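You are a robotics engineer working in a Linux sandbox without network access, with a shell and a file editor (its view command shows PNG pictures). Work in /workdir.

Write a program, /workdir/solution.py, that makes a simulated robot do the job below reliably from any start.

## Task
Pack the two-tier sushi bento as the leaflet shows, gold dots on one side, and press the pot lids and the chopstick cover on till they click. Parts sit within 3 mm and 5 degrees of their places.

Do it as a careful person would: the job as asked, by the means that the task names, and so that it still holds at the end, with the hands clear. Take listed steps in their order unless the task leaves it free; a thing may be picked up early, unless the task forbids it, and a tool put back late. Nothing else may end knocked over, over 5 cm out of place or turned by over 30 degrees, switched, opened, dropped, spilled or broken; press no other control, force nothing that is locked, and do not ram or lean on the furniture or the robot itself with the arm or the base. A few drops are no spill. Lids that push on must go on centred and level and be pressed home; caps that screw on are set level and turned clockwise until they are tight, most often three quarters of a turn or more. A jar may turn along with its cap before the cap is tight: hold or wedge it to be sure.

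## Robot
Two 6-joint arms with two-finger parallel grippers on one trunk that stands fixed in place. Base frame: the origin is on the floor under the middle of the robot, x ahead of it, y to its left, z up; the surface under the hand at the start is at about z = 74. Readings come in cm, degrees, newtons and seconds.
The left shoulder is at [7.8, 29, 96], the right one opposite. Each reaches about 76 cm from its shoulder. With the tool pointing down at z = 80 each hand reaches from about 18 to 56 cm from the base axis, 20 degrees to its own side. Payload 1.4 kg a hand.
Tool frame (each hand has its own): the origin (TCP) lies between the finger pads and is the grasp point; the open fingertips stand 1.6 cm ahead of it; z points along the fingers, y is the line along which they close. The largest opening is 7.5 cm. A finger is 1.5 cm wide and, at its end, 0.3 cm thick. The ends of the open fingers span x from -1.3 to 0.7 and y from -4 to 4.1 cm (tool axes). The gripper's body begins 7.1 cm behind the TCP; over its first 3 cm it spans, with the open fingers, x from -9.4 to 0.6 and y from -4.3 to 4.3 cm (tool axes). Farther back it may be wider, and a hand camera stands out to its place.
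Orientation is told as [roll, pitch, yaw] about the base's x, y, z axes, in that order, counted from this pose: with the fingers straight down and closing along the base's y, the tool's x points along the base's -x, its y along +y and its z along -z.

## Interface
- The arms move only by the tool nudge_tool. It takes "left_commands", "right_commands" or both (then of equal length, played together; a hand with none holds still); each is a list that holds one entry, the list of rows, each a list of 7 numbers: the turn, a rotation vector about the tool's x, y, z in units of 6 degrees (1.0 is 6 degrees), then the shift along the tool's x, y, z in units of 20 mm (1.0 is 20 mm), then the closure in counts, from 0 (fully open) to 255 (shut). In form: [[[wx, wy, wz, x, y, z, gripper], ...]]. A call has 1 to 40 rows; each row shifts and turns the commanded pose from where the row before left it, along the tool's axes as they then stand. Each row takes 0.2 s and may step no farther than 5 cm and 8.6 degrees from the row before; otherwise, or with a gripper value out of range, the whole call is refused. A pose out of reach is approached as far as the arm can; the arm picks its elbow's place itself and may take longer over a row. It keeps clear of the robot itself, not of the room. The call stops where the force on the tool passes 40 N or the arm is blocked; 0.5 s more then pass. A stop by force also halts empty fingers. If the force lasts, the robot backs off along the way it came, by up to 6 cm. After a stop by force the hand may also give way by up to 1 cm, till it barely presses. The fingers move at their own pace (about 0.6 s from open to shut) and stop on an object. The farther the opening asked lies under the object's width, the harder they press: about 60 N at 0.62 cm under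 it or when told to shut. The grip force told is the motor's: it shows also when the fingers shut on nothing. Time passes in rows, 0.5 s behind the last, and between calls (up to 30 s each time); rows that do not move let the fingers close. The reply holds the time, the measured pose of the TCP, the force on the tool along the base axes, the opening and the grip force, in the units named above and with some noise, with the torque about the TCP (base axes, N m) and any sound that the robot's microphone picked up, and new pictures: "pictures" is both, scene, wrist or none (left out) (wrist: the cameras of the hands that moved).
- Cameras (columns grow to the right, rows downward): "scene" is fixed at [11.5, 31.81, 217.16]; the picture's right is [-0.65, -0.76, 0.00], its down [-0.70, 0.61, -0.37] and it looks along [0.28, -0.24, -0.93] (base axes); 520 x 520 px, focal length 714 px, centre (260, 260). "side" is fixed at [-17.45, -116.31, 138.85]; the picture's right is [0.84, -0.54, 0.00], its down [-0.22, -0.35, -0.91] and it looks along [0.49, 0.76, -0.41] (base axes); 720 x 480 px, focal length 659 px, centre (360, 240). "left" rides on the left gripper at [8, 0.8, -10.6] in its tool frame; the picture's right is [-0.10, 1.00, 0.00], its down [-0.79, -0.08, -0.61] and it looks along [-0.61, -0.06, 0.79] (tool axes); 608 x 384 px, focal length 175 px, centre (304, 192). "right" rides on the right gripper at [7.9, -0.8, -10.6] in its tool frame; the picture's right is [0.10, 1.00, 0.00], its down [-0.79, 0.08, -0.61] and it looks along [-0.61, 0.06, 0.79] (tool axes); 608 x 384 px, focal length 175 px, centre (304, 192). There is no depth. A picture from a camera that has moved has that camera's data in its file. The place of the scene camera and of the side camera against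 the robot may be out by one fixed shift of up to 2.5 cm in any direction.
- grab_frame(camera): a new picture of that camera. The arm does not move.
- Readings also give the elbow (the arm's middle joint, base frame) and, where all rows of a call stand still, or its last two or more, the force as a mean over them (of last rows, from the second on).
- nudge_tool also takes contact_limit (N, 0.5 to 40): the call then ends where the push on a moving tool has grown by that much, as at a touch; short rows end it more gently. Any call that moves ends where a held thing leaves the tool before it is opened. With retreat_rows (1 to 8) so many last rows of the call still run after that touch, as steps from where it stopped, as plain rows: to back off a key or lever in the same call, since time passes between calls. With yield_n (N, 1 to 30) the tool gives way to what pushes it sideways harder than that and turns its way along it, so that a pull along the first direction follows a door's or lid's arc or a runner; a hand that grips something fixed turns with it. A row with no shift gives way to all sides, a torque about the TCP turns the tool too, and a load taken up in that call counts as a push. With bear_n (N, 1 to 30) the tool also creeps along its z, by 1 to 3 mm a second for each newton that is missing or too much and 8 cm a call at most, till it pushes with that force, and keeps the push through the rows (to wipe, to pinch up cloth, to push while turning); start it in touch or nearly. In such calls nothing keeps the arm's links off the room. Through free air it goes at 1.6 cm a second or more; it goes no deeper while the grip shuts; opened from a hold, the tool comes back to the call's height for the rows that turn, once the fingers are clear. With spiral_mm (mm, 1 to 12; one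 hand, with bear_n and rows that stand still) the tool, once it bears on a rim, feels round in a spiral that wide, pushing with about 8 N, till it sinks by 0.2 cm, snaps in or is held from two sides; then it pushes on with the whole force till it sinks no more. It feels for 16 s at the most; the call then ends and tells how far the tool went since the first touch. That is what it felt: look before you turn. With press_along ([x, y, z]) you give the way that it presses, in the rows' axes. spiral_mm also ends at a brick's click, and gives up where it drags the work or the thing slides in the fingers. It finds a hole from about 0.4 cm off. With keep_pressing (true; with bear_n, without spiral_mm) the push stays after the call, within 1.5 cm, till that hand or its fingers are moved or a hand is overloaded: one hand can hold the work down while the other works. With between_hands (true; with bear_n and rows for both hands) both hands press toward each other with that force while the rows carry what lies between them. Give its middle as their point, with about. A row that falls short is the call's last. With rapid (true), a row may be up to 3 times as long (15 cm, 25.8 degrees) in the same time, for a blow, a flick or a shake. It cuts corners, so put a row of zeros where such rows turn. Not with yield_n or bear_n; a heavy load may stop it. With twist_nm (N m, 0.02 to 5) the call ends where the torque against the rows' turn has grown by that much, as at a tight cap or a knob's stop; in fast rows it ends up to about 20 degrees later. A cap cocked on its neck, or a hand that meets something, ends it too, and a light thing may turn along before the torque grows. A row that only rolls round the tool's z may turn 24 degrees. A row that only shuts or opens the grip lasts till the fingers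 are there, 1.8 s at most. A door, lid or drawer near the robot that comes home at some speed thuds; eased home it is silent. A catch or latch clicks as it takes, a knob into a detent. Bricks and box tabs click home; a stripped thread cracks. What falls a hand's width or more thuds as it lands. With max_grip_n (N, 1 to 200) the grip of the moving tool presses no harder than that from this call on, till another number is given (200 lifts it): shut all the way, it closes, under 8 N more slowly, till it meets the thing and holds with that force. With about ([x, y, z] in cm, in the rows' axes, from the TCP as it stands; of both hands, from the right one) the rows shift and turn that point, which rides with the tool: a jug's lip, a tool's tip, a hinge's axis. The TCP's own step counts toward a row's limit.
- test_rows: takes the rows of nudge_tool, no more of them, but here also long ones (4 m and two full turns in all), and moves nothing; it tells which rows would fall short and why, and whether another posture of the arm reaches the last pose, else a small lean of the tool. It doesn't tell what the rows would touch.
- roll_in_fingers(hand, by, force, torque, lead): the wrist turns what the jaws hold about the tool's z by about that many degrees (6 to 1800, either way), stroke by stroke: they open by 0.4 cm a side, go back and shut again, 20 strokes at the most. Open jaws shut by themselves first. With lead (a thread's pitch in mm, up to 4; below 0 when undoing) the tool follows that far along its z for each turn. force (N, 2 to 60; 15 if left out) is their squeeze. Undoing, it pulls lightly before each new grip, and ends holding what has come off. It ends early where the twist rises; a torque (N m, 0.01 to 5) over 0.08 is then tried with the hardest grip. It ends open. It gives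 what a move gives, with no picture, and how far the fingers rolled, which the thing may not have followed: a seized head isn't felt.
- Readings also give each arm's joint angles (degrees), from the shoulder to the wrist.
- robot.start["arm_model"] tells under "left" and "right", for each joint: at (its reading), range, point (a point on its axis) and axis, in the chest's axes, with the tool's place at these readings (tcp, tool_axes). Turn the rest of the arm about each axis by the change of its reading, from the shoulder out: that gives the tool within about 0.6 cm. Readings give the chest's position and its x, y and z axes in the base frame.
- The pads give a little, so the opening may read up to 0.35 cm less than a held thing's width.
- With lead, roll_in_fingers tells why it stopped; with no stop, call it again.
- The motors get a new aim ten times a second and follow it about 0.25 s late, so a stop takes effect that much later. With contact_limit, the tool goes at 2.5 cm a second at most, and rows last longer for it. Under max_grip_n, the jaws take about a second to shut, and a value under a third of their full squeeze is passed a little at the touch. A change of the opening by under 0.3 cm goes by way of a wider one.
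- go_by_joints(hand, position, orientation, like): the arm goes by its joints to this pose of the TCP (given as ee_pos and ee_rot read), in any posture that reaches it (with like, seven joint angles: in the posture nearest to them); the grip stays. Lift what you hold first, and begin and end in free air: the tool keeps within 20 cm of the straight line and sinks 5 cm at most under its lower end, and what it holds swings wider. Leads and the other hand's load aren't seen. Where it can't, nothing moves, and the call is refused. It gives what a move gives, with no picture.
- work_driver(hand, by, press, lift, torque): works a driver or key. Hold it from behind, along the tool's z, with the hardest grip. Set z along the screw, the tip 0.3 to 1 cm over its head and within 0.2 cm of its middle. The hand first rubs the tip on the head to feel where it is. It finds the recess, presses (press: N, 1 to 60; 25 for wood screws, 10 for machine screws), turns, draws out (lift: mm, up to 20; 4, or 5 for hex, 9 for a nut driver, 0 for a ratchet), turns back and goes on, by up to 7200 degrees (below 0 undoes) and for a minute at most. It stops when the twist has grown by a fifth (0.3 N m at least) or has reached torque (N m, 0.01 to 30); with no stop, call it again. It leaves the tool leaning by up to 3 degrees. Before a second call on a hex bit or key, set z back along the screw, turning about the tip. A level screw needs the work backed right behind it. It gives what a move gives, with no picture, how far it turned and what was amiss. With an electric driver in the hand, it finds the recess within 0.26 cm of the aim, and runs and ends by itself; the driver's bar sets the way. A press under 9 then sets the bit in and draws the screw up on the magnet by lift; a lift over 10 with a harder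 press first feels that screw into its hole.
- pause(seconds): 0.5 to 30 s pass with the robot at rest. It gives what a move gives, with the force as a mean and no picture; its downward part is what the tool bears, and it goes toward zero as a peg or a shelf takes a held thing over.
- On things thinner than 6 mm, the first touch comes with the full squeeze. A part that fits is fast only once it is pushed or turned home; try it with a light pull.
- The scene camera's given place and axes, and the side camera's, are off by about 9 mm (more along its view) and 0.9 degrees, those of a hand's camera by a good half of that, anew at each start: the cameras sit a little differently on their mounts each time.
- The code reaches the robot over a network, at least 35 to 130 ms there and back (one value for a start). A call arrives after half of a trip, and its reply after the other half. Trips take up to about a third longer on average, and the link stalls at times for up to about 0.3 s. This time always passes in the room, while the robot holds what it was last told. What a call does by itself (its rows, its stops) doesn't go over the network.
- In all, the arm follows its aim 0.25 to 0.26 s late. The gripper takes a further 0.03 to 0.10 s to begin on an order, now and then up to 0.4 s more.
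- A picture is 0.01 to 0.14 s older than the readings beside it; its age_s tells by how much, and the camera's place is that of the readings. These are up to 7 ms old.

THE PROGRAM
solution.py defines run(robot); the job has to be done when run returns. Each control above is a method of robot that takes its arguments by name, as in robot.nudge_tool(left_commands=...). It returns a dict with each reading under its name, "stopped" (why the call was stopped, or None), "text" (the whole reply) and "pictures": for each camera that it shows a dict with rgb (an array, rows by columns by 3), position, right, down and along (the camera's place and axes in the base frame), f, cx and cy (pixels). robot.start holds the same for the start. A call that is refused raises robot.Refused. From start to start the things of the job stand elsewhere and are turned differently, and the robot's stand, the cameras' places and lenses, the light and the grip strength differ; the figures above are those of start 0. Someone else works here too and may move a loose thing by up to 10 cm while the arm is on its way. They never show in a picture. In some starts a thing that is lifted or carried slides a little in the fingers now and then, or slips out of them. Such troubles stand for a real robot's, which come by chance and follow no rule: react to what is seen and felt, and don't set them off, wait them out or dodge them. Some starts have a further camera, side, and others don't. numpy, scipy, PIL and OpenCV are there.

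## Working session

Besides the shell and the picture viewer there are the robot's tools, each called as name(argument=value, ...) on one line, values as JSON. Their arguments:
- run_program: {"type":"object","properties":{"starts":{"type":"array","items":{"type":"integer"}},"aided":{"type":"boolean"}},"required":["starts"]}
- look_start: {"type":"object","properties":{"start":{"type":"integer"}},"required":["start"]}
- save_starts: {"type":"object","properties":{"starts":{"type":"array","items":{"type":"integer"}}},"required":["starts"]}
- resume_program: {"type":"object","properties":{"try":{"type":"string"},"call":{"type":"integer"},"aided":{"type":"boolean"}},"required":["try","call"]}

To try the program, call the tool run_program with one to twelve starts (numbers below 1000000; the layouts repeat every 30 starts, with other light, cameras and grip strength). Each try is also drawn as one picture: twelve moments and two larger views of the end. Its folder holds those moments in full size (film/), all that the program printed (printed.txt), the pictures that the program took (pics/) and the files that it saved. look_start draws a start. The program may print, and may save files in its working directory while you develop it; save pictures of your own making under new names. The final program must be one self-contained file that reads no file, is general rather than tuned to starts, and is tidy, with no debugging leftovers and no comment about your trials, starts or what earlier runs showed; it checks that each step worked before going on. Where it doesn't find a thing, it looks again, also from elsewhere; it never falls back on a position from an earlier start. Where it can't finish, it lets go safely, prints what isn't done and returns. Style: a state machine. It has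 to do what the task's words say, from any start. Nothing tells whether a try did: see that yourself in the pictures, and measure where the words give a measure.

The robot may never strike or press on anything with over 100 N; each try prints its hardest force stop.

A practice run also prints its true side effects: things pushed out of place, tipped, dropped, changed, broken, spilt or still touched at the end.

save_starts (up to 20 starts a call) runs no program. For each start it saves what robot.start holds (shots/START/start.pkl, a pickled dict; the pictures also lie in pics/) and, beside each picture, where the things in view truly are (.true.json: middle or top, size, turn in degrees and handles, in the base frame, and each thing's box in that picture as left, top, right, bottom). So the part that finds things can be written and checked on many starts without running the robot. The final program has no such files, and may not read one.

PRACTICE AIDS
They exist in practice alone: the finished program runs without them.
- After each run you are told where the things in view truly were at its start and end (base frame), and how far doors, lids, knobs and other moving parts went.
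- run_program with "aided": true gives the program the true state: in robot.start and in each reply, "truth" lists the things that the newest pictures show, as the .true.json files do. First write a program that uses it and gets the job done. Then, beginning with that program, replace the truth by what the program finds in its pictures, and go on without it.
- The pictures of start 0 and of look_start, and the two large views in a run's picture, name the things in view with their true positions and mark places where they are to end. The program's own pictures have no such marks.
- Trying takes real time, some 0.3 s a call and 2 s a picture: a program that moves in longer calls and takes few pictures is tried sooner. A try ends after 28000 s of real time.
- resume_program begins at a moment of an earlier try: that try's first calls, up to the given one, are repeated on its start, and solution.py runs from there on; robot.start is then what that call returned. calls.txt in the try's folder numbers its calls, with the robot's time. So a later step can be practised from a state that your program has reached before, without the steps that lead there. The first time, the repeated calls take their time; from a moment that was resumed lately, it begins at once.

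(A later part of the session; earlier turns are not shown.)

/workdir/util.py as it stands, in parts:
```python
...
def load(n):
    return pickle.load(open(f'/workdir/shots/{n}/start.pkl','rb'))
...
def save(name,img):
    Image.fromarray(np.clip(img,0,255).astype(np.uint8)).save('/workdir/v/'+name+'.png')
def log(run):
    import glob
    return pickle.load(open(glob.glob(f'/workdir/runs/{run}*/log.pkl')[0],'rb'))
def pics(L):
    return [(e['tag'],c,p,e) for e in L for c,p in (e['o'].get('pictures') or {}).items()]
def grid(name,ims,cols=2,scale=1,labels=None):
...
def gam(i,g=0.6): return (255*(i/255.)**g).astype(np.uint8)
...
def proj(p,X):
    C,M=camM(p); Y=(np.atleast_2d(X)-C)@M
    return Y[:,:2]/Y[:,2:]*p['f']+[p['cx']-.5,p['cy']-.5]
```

run_program(starts=[19], aided=true)

```text
start 19: the program ran to its end; ended at 178 s after 112 calls; force stops 0; side effects: none; picture: runs/005_start19/film.png
truly, at the start (base frame, cm): black bento tier middle [37.2, -24.0, 76.1], turned -90.0 degrees; red bento tier middle [48.6, -50.8, 76.4], turned -107.0 degrees; bento divider middle [21.9, 13.9, 75.9], turned -74.0 degrees; bento divider middle [25.0, 14.7, 75.9], turned -74.0 degrees; bento divider middle [28.1, 15.6, 75.9], turned -74.0 degrees; carrot maki middle [61.7, 10.6, 75.3], turned -128.0 degrees; carrot maki middle [44.0, 11.8, 75.9], turned -100.0 degrees; avocado maki middle [26.5, -4.6, 75.8], turned -96.0 degrees; avocado maki middle [36.5, 21.9, 75.3], turned -66.0 degrees; cabbage maki middle [44.4, 21.7, 75.3], turned 149.0 degrees; cabbage maki middle [60.8, 0.2, 75.3], turned 147.0 degrees; rice paper roll middle [38.0, -8.7, 76.1], turned -71.0 degrees; rice ball middle [35.1, 6.2, 75.7], turned 109.0 degrees; peanut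 sauce pot middle [22.5, -72.4, 75.1], turned -172.0 degrees; chilli sauce pot middle [46.4, -69.2, 75.1], turned 29.0 degrees; bento lid middle [29.5, -49.0, 75.2], turned -90.0 degrees
truly, at the end (base frame, cm): black bento tier middle [37.3, -24.0, 76.1], turned -90.0 degrees; red bento tier middle [48.5, -50.8, 76.4], turned -107.0 degrees; bento divider middle [21.9, 13.9, 75.9], turned -74.0 degrees; bento divider middle [25.0, 14.7, 75.9], turned -74.0 degrees; bento divider middle [28.1, 15.6, 75.9], turned -74.0 degrees; carrot maki middle [61.7, 10.6, 75.3], turned -128.0 degrees; carrot maki middle [44.0, 11.8, 75.9], turned -100.0 degrees; avocado maki middle [26.5, -4.6, 75.8], turned -96.0 degrees; avocado maki middle [36.5, 21.9, 75.3], turned -66.0 degrees; cabbage maki middle [44.4, 21.7, 75.3], turned 149.0 degrees; cabbage maki middle [60.8, 0.2, 75.3], turned 147.0 degrees; rice paper roll middle [38.0, -8.7, 76.1], turned -71.0 degrees; rice ball middle [35.1, 6.2, 75.7], turned 109.0 degrees; peanut sauce pot middle [22.5, -72.4, 75.1], turned -172.0 degrees; chilli sauce pot middle [46.4, -69.2, 75.1], turned 29.0 degrees; bento lid middle [32.5, -52.1, 75.2], turned -103.0 degrees
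6.78 101.73] err [-0.06  0.22 -0.27] [-0.2  0.1  0.2] F [0.1, -1.0, -1.0] w 7.48 0.1 
 99  154.7 r up       [ 36.02 -54.69  90.03] err [0.02 0.31 0.03] [-0.5 -0.1  0.4] F [-2.8, 1.7, -1.7] w 7.48 0.1 
100  157.2 r pot      [ 22.45 -72.37  83.33] err [-0.05  0.03  0.23] [-0.4  0.2  0.7] F [1.3, -2.0, -0.2] w 7.48 0.1 
101  158.2 r pot      [ 24.15 -74.21  78.23] err [-0.35  0.19 -0.37] [0.6 0.2 0.2] F [1.2, -2.6, -1.0] w 7.48 0.0 
102  159.2 r up       [ 22.54 -72.3   83.24] err [0.04 0.1  0.14] [-0.4  0.2  0.4] F [-1.3, 3.1, 0.7] w 7.48 0.0 
103  161.8 r pot      [ 46.16 -68.98  83.03] err [-0.24  0.22 -0.07] [ 0.3 -0.1  0.1] F [-3.4, 3.3, 0.1] w 7.48 0.1 
104  162.9 r pot      [ 48.19 -71.12  78.31] err [-0.21  0.08 -0.29] [ 0.1 -0.1  0.3] F [2.9, -3.0, 0.1] w 7.48 0.1 
105  164.2 r up       [ 46.31 -69.2   82.92] err [-0.09  0.   -0.18] [0.1 0.1 0.3] F [3.0, -3.4, 0.0] w 7.48 0.0 
106  166.2 r plid     [ 28.19 -65.67  78.82] err [ 0.19  0.33 -0.18] [0.4 0.7 0.4] F [0.8, -1.0, -0.6] w 7.48 0.0 
107  168.2 r up       [ 29.89 -54.79  89.67] err [-0.11  0.21 -0.33] [ 0.4  0.1 -0.1] F [-1.2, 1.0, -0.7] w 7.48 0.1 
108  170.6 r grip     [ 29.89 -54.81  89.75] err [-0.11  0.19 -0.25] [0.2 0.3 0.1] F [-0.5, 0.8, 0.0] w 0.0 43.3 
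109  172.4 r grip     [ 29.91 -54.83  89.78] err [-0.09  0.17 -0.22] [0.2 0.3 0.1] F [-0.2, 0.3, -0.2] w 1.61 0.2 
110  174.2 r grip     [ 29.92 -54.86  89.82] err [-0.08  0.14 -0.18] [0.1 0.3 0.2] F [0.0, 0.0, 0.0] w 3.7 0.0 
111  176.0 r grip     [ 29.93 -54.85  89.83] err [-0.07  0.15 -0.17] [0.1 0.3 0.2] F [-1.3, 0.1, -0.3] w 5.72 0.0 
112  177.8 r grip     [ 29.93 -54.85  89.83] err [-0.07  0.15 -0.17] [0.1 0.3 0.2] F [-0.2, 0.3, -1.6] w 7.51 0.2 
clock: 177.8
left_ee_pos: [18.06, 42.08, 100.04]
left_ee_rot: [0.0, -0.2, 29.9]
left_force: [-0.1, -0.1, 0.4]
left_mean force: [-0.05, -0.14, -0.15]
left_moment: [0.01, 0.02, 0.02]
left_width: 7.5
left_gripper_force: 0.0
left_joint angles: [-42.0, -12.8, 0.0, 111.2, 81.4, 89.9, -12.1]
left_elbow: [3.05, 27.58, 121.7]
right_ee_pos: [29.93, -54.85, 89.83]
right_ee_rot: [0.0, 0.3, -29.8]
right_force: [-0.2, 0.3, -1.6]
right_mean force: [-0.24, 0.34, -0.13]
right_moment: [-0.02, -0.02, 0.03]
right_width: 7.51
right_gripper_force: 0.2
right_joint angles: [-44.2, 27.7, 0.0, 88.8, 63.9, 90.1, -14.4]
right_elbow: [16.53, -39.98, 119.34]
right joints allow a turn about the tool's z of: [140.0, -100.0]
chest position: [0.01, 0.0, 96.0]
chest axes: [[1.0, 0.0, 0.0], [0.0, 1.0, 0.0], [0.0, 0.0, 1.0]]
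```

```bash
cd /workdir; cut -c1-150 runs/005_start19/printed.txt | sed -n '1,100p' | awk 'NR<18 || (NR>15 && NR<56 && 1) || NR>=56' | cut -c1-135 | sed -n '14,70p'; python3 -c "
from util import *
P=pics(log('005'))
sel=[p for p in P if p[0] in('lid',)]
grid('a',[gam(p[2]['rgb'][0:260,130:480]) for p in sel],3,1.7,[p[0] for p in sel])
"
```

```text
 14   30.9 r black    [ 33.09 -24.11  82.14] err [-0.11 -0.11  0.04] [ 0.1 -0.4  0.4] F [-2.3, 0.0, 0.3] w 7.48 0.1 
 15   31.6 r still    [ 33.09 -24.1   82.1 ] err [-0.11 -0.1   0.  ] [ 0.  -0.2  0.1] F [-0.3, -1.9, -0.5] w 7.48 0.1 
 16   32.4 r still    [ 33.1 -24.1  82.1] err [-0.1 -0.1  0. ] [ 0.  -0.2  0.1] F [-0.4, 1.4, 0.5] w 7.48 0.0 
 17   33.2 r still    [ 33.1 -24.1  82.1] err [-0.1 -0.1  0. ] [ 0.  -0.2  0.1] F [-1.2, -0.8, 0.2] w 7.48 0.1 
 18   33.9 r step     [ 33.13 -23.99  82.06] err [-0.07 -0.09 -0.04] [ 0.  -0.2  0. ] F [-0.4, -0.4, 0.4] w 7.48 0.0 
 19   34.7 r step     [ 33.08 -23.91  82.1 ] err [-0.12 -0.11  0.  ] [ 0.  -0.2  0. ] F [-0.9, -0.3, -0.1] w 7.48 0.0 
 20   35.5 r step     [ 33.1  -23.76  82.1 ] err [-0.1  -0.06  0.  ] [ 0.  -0.2  0. ] F [-0.6, -0.3, 0.0] w 7.48 0.0 
 21   36.3 r step     [ 33.1  -23.66  82.13] err [-0.1  -0.06  0.03] [ 0.1 -0.3 -0. ] F [0.2, -0.9, 0.2] w 7.48 0.1 
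 22   37.0 r step     [ 33.15 -23.48  82.15] err [-0.05  0.02  0.05] [ 0.1 -0.3 -0. ] F [-0.7, -1.2, -0.1] w 7.48 0.0 
 23   37.8 r step     [ 33.1  -23.39  82.11] err [-0.1   0.01  0.01] [ 0.  -0.1 -0. ] F [-1.0, -0.6, -0.9] w 7.48 0.0 
 24   38.6 r step     [ 33.21 -23.41  82.13] err [-0.09 -0.01  0.03] [ 0.  -0.2  0. ] F [-0.1, 0.0, 0.0] w 7.48 0.1 
 25   39.3 r step     [ 33.3  -23.4   82.13] err [-0.1  -0.    0.03] [ 0.1 -0.3 -0. ] F [-1.0, 0.3, 0.1] w 7.48 0.2 
 26   40.1 r step     [ 33.41 -23.37  82.12] err [-0.09  0.03  0.02] [ 0.  -0.2 -0.1] F [-0.8, 0.5, 0.9] w 7.48 0.0 
 27   40.9 r step     [ 33.5  -23.35  82.05] err [-0.1   0.05 -0.05] [ 0.  -0.2 -0.1] F [-0.8, -0.1, 0.3] w 7.48 0.1 
 28   41.7 r step     [ 33.58 -23.39  82.02] err [-0.12  0.01 -0.08] [ 0.  -0.2 -0.1] F [0.0, 0.1, 0.5] w 7.48 0.0 
 29   42.4 r step     [ 33.68 -23.42  82.07] err [-0.12 -0.02 -0.03] [ 0.  -0.2 -0.2] F [-1.1, -0.3, -0.4] w 7.48 0.0 
 30   43.2 r step     [ 33.65 -23.41  82.12] err [-0.15 -0.01 -0.08] [ 0.  -0.1 -0.2] F [0.8, -0.4, -0.2] w 7.48 0.1 
 31   44.0 r step     [ 33.67 -23.3   82.25] err [-0.13  0.1  -0.05] [ 0.  -0.1 -0. ] F [-0.2, -1.5, -0.8] w 7.48 0.0 
 32   44.8 r step     [ 33.69 -23.37  82.22] err [-0.11  0.03 -0.18] [ 0.  -0.1 -0.1] F [-0.1, -0.2, -0.1] w 7.48 0.1 
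 33   45.5 r step     [ 33.57 -23.4   82.3 ] err [-0.23 -0.   -0.2 ] [-0.   0.2 -0.1] F [-0.2, -0.2, -0.8] w 7.48 0.0 
 34   46.3 r step     [ 33.52 -23.45  82.34] err [-0.28 -0.05 -0.26] [-0.1  0.3 -0.2] F [-0.5, -0.8, -0.2] w 7.48 0.1 
 35   47.1 r step     [ 33.57 -23.32  82.47] err [-0.23  0.08 -0.23] [-0.1  0.3 -0. ] F [0.0, -0.4, 0.1] w 7.48 0.1 
 36   47.9 r step     [ 33.65 -23.47  82.51] err [-0.15  0.03 -0.19] [-0.   0.2 -0.1] F [0.3, -0.2, -0.1] w 7.48 0.0 
 37   48.6 r step     [ 33.64 -23.45  82.52] err [-0.16  0.15 -0.18] [-0.   0.2 -0.1] F [0.0, -0.9, -0.1] w 7.48 0.0 
 38   49.4 r step     [ 33.64 -23.57  82.53] err [-0.16  0.13 -0.17] [-0.   0.2 -0.1] F [-0.1, 0.4, -0.6] w 7.48 0.0 
 39   50.2 r step     [ 33.68 -23.62  82.53] err [-0.12  0.18 -0.17] [-0.   0.2 -0.1] F [-0.1, -0.1, 0.0] w 7.48 0.1 
 40   51.0 r step     [ 33.73 -23.74  82.55] err [-0.07  0.16 -0.15] [ 0.   0.  -0.1] F [1.2, 0.8, -0.6] w 7.48 0.1 
 41   51.8 r step     [ 33.73 -23.88  82.54] err [-0.07  0.12 -0.16] [-0.   0.1 -0.1] F [0.6, 0.9, 0.7] w 7.48 0.0 
 42   52.5 r step     [ 33.63 -23.84  82.57] err [-0.07  0.16 -0.13] [-0.   0.1 -0.1] F [0.8, 0.4, -0.1] w 7.48 0.0 
 43   53.3 r step     [ 33.53 -23.91  82.59] err [-0.07  0.09 -0.11] [-0.   0.2 -0.1] F [0.7, 0.8, -0.6] w 7.48 0.1 
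 44   54.1 r step     [ 33.41 -23.96  82.59] err [-0.09  0.04 -0.11] [-0.   0.2 -0.1] F [0.8, -0.1, 0.2] w 7.48 0.1 
 45   54.8 r step     [ 33.28 -23.94  82.62] err [-0.12  0.06 -0.08] [-0.1  0.3 -0.1] F [0.6, -0.6, 0.1] w 7.48 0.0 
 46   55.6 r step     [ 33.14 -24.01  82.58] err [-0.16 -0.01 -0.12] [-0.1  0.4 -0.1] F [-0.4, -0.5, -0.3] w 7.48 0.0 
 47   56.4 r step     [ 33.1  -23.98  82.6 ] err [-0.1   0.02 -0.1 ] [-0.1  0.3 -0.1] F [0.8, -0.1, 0.6] w 7.48 0.1 
 48   57.1 r step     [ 33.05 -23.99  82.53] err [-0.15  0.01 -0.07] [-0.1  0.3 -0.1] F [0.2, -0.1, -1.0] w 7.48 0.0 
 49   57.9 r step     [ 33.09 -23.99  82.51] err [-0.11  0.01  0.01] [-0.   0.2 -0.1] F [0.8, 0.1, -1.0] w 7.48 0.0 
 50   58.7 r step     [ 33.14 -24.    82.43] err [-0.06  0.    0.03] [ 0.   0.  -0.1] F [0.7, 1.0, -0.4] w 7.48 0.0 
 51   59.5 r step     [ 33.12 -23.99  82.42] err [-0.08  0.01  0.12] [ 0.   0.  -0.1] F [1.2, -0.1, 0.5] w 7.48 0.0 
 52   60.3 r step     [ 33.18 -23.97  82.38] err [-0.02  0.03  0.18] [ 0.  -0.1 -0.1] F [0.7, 0.1, -0.3] w 7.48 0.0 
 53   61.0 r step     [ 33.16 -23.93  82.26] err [-0.04  0.07  0.16] [ 0.  -0.2 -0.1] F [0.1, -0.5, 0.9] w 7.48 0.0 
 54   62.0 r up       [ 32.91 -23.87  85.86] err [-0.29  0.13 -0.24] [0.1 0.4 0.6] F [1.8, 0.3, -0.1] w 7.48 0.2 
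 55   64.6 r lid      [ 35.41 -49.03  87.34] err [-0.09 -0.03  0.14] [-0.6  0.1  0.2] F [-1.0, 0.6, -0.6] w 7.48 0.0 
 56   65.8 r lid      [ 31.47 -48.94  79.52] err [-0.03  0.06  0.32] [-0.6  0.1  0.2] F [-0.3, 0.1, 0.8] w 7.48 0.0 
 57   67.0 r lid      [ 32.35 -54.81  78.25] err [-0.15  0.19  0.05] [-0.6  0.2  0.2] F [-1.1, 1.3, 0.2] w 7.48 0.1 
 58   68.6 r lid      [ 32.32 -43.09  78.01] err [-0.18 -0.09 -0.19] [-0.1  0.5  0.3] F [1.1, -0.3, -0.1] w 7.48 0.0 
 59   71.7 r lid      [ 29.55 -56.75  78.33] err [0.05 0.25 0.13] [-0.3 -0.2  0.7] F [-0.6, 0.4, -0.7] w 7.48 0.1 
 60   72.9 r lid      [ 29.4  -48.98  78.03] err [-0.1   0.02 -0.17] [0.2 0.1 0.4] F [0.6, -1.4, 0.1] w 7.48 0.1 
 61   78.1 r lid      [ 29.35 -40.94  78.19] err [-0.15  0.06 -0.01] [ 0.1  0.3 -0.6] F [0.6, -0.3, -0.3] w 7.48 0.0 
 62   81.5 r lid      [ 34.32 -54.69  79.21] err [-0.18  0.31  0.01] [-0.2  0.4  1.1] F [-0.5, 1.2, 0.6] w 7.48 0.0 
 63   83.7 r lid      [ 30.49 -56.73  79.07] err [-0.01  0.27 -0.13] [0.4 0.1 0.8] F [0.6, -0.1, -0.4] w 7.48 0.1 
 64   85.7 r up       [ 29.2  -48.91  86.89] err [-0.3   0.09 -0.31] [ 0.2  0.3 -0.3] F [-1.3, 1.3, -0.2] w 7.48 0.1 
 65   87.9 r red      [ 50.5  -50.72  88.42] err [-0.1   0.08  0.02] [-0.3 -0.3  0.1] F [-3.5, 0.5, 0.2] w 7.48 0.0 
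 66   89.1 r red      [ 51.52 -50.67  81.58] err [-0.08  0.13  0.18] [-0.1 -0.6  0.3] F [-2.8, 1.4, -0.5] w 7.48 0.0 
 67   90.2 r red      [ 56.35 -54.35  84.02] err [-0.25  0.45 -0.38] [0.3 0.5 0.1] F [4.1, -1.4, -0.7] w 7.48 0.0 
 68   91.7 r red      [ 47.01 -55.79  81.79] err [0.41 0.01 0.39] [-0.5 -1.4 -0. ] F [1.4, -0.2, -0.5] w 7.48 0.1 
 69   94.6 r red      [ 48.58 -56.38  81.33] err [-0.02  0.42 -0.07] [0.1 0.2 0.8] F [2.0, -1.6, 0.1] w 7.48 0.1 
 70   97.8 r red      [ 38.33 -50.75  80.18] err [-0.27  0.05 -0.22] [ 0.5  0.6 -0.5] F [2.2, -0.6, -0.2] w 7.48 0.0 
```

View /workdir/v/a.png

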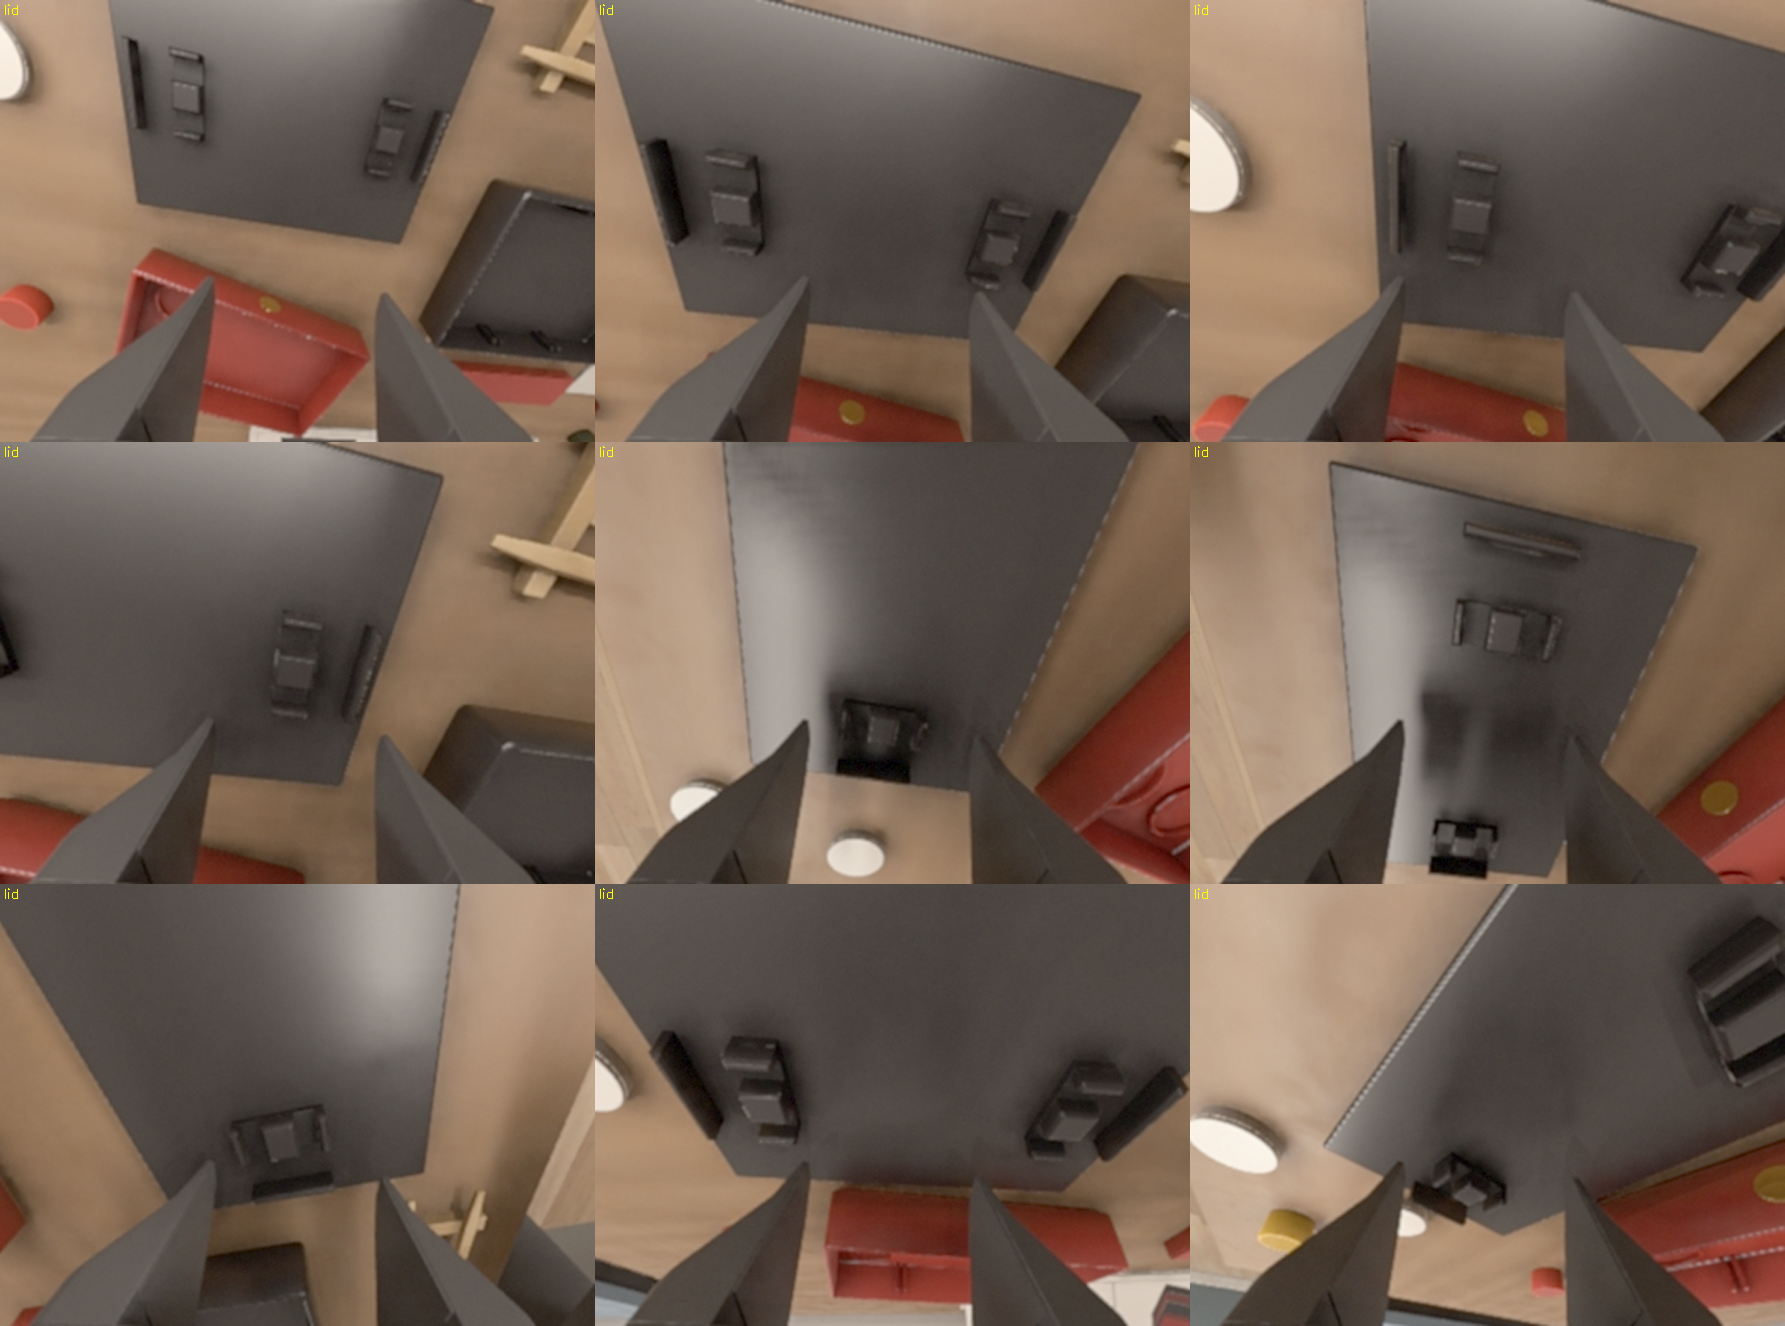

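```bash
cd /workdir && cat > leaf3.py <<'EOF'
from util import *
P=[p[2] for p in pics(log('005')) if p[0]=='leaf']
print(len(P))
ref=np.array(Image.open('v/leafavg.png'))
g0=cv2.cvtColor(ref,cv2.COLOR_RGB2GRAY)
sift=cv2.SIFT_create()
# predicted homography from geometry
TL,TR,BR,BL=np.array([[77,-5.4,100.5],[78.8,-48.1,100.5],[63.7,-48.7,74.2],[61.9,-6,74.2]])
W,H=1200,840
gm=np.ones((384,608),np.uint8)
cv2.fillPoly(gm,[np.array([[258,160],[262,258],[345,262],[345,168],[358,168],[445,262],[440,384],[170,384],[160,262],[250,160]])],0)
outs=[]
for p in P:
    g=np.array([[0.3,0.2],[0.7,0.2],[0.7,0.7],[0.3,0.7]])
    X=TL+g[:,:1]*(TR-TL)+g[:,1:]*(BL-TL)
    Hm=cv2.getPerspectiveTransform(np.float32(g*[W,H]),np.float32(proj(p,X)))
    for it in range(2):
        o=cv2.warpPerspective(p['rgb'],Hm,(W,H),flags=cv2.INTER_CUBIC|cv2.WARP_INVERSE_MAP)
        m=cv2.warpPerspective(gm,Hm,(W,H),flags=cv2.INTER_NEAREST|cv2.WARP_INVERSE_MAP)
        og=cv2.cvtColor(o,cv2.COLOR_RGB2GRAY)
        k0,d0=sift.detectAndCompute(g0,None);k,d=sift.detectAndCompute(cv2.GaussianBlur(og,(0,0),2),m)
        mm=[a for a,b in cv2.BFMatcher().knnMatch(d0,d,k=2) if a.distance<0.8*b.distance]
        A,inl=cv2.findHomography(np.float32([k0[a.queryIdx].pt for a in mm]),np.float32([k[a.trainIdx].pt for a in mm]),cv2.RANSAC,4)
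        Hm=Hm@A
    print(inl.sum())
    outs.append((p['rgb'],Hm,gm))
pickle.dump(outs,open('v/leafw.pkl','wb'))
S=2
ims=[]
for k in (1,3):
    ims.append(cv2.warpPerspective(outs[k][0],outs[k][1],(W,H),flags=cv2.INTER_CUBIC|cv2.WARP_INVERSE_MAP)[:600])
save('a',np.vstack(ims))
EOF
python3 leaf3.py
```

```text
16
98
51
42
65
45
82
44
43
59
53
66
53
56
47
48
95
```

View /workdir/v/a.png

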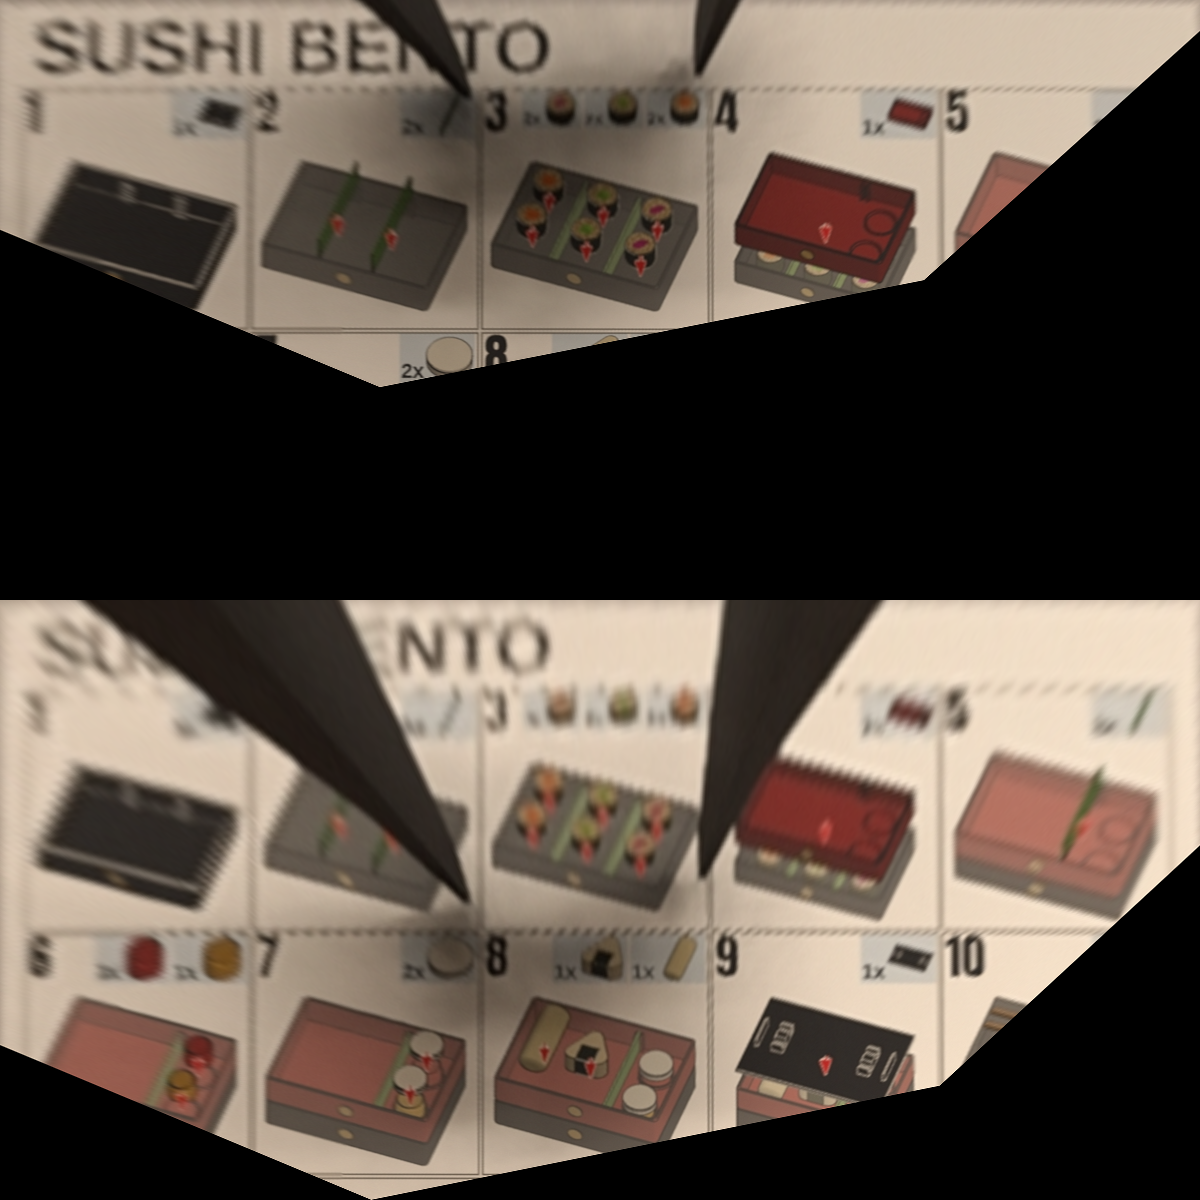

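```bash
cd /workdir && cat > leaf4.py <<'EOF'
from util import *
outs=pickle.load(open('v/leafw.pkl','rb'))
cells={i+1:(22+230*(i%5),88+243*(i//5)) for i in range(11)}
S=3.2
res={}
for c in (2,3,4,5,6,7,8,9,10):
    x0,y0=cells[c]
    A=np.array([[1/S,0,x0],[0,1/S,y0+50],[0,0,1]]); size=(int(232*S),int(195*S))
    best=[]
    for k,(im,Hm,gm) in enumerate(outs):
        m=cv2.warpPerspective(gm,Hm@A,size,flags=cv2.INTER_NEAREST|cv2.WARP_INVERSE_MAP)
        q=cv2.perspectiveTransform(np.float32([[[x0+115,y0+150],[x0+116,y0+150],[x0+115,y0+151]]]),Hm)[0]
        J=np.linalg.svd(np.array([q[1]-q[0],q[2]-q[0]]))[1]
        if m[30:-30,20:-20].mean()>0.97: best.append((J[1],k))
    best.sort(reverse=True); print(c,[(round(float(a),2),k) for a,k in best[:4]])
    im,Hm,gm=outs[best[0][1]]
    o=cv2.warpPerspective(im,Hm@A,size,flags=cv2.INTER_CUBIC|cv2.WARP_INVERSE_MAP).astype(float)
    o=o/np.percentile(o,90,axis=(0,1))*235
    res[c]=np.clip(o,0,255).astype(np.uint8)
pickle.dump(res,open('v/cells.pkl','wb'))
grid('a',[res[c] for c in (3,4,8,10)],2)
EOF
python3 leaf4.py
```

```text
2 [(0.57, 6), (0.36, 1), (0.28, 10), (0.22, 5)]
3 [(0.63, 1), (0.38, 11), (0.36, 7), (0.35, 2)]
4 [(0.63, 11), (0.33, 2), (0.3, 15), (0.28, 5)]
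5 [(0.31, 12), (0.27, 15), (0.25, 5), (0.22, 0)]
6 [(0.29, 9), (0.25, 0)]
7 [(0.48, 9), (0.42, 3), (0.31, 4), (0.23, 14)]
8 [(0.5, 4), (0.48, 9), (0.46, 13), (0.35, 14)]
9 [(0.53, 14), (0.46, 4)]
10 []Traceback (most recent call last):
  File "/workdir/leaf4.py", line 16, in <module>
    im,Hm,gm=outs[best[0][1]]
                  ~~~~^^^
IndexError: list index out of range
```

View /workdir/v/a.png

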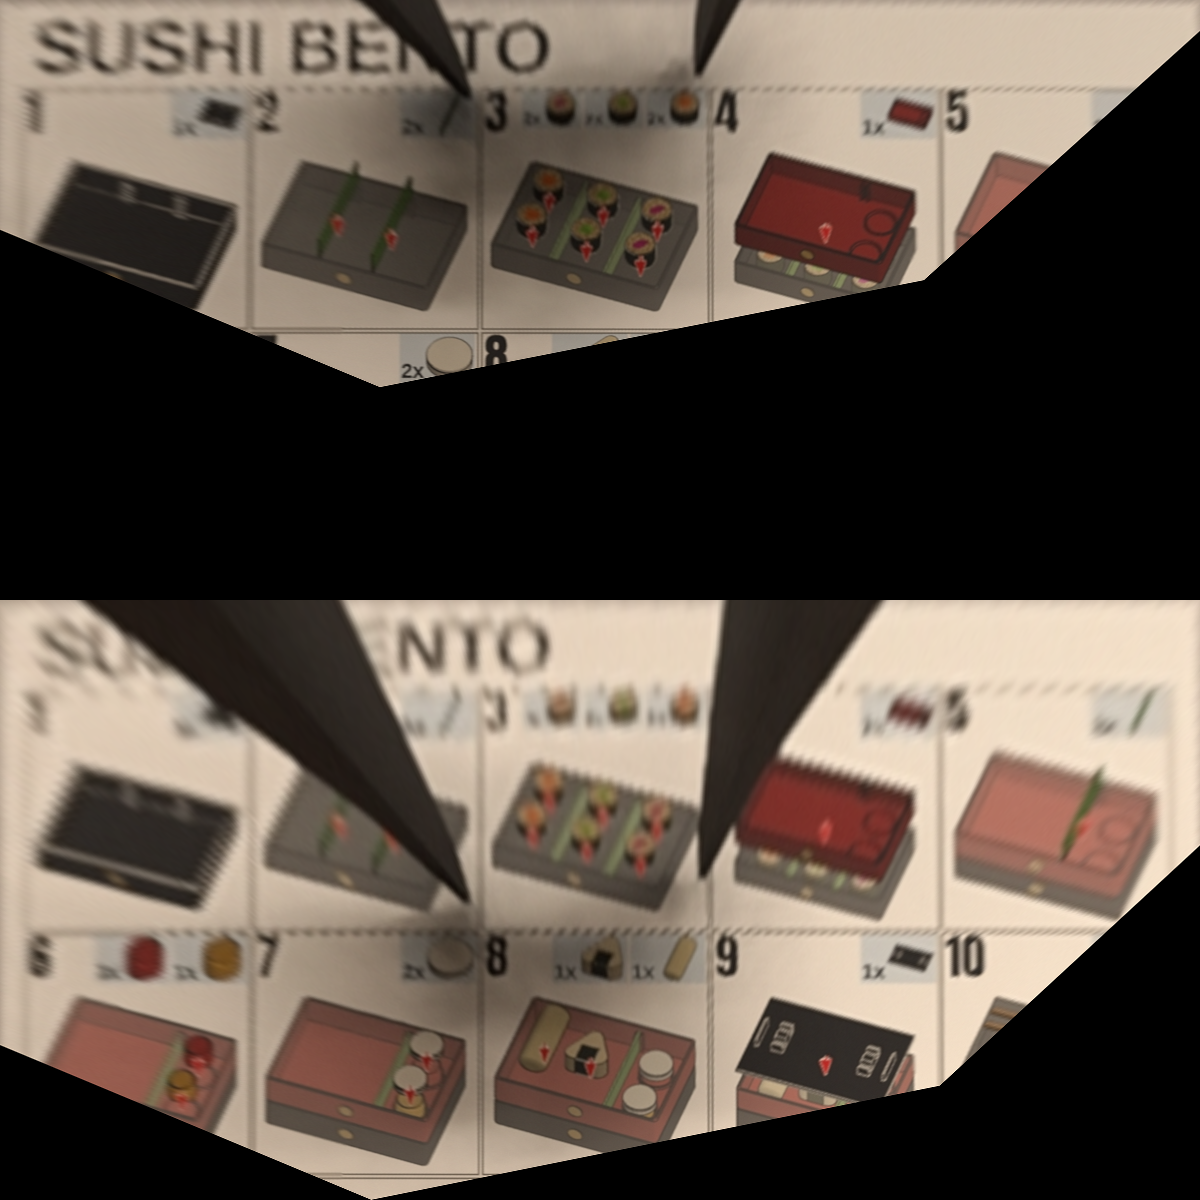

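```bash
cd /workdir && python3 -c "
from util import *
P=pics(log('005'))
sel=[p for p in P if p[0] in('black',)]
sel=[sel[i] for i in (1,3,7,8,9,10)]
grid('a',[gam(p[2]['rgb'][0:220,130:480],0.5) for p in sel],2,2.2,[p[0] for p in sel])
sel=[p for p in P if p[0] in('red',)]
sel=[sel[i] for i in (1,2,4,5)]+[p for p in P if p[0]=='chop'][1:3]
grid('b',[gam(p[2]['rgb'][0:220,130:480],0.7) for p in sel],2,2.2,[p[0] for p in sel])
"
```

```text
(no output)
```

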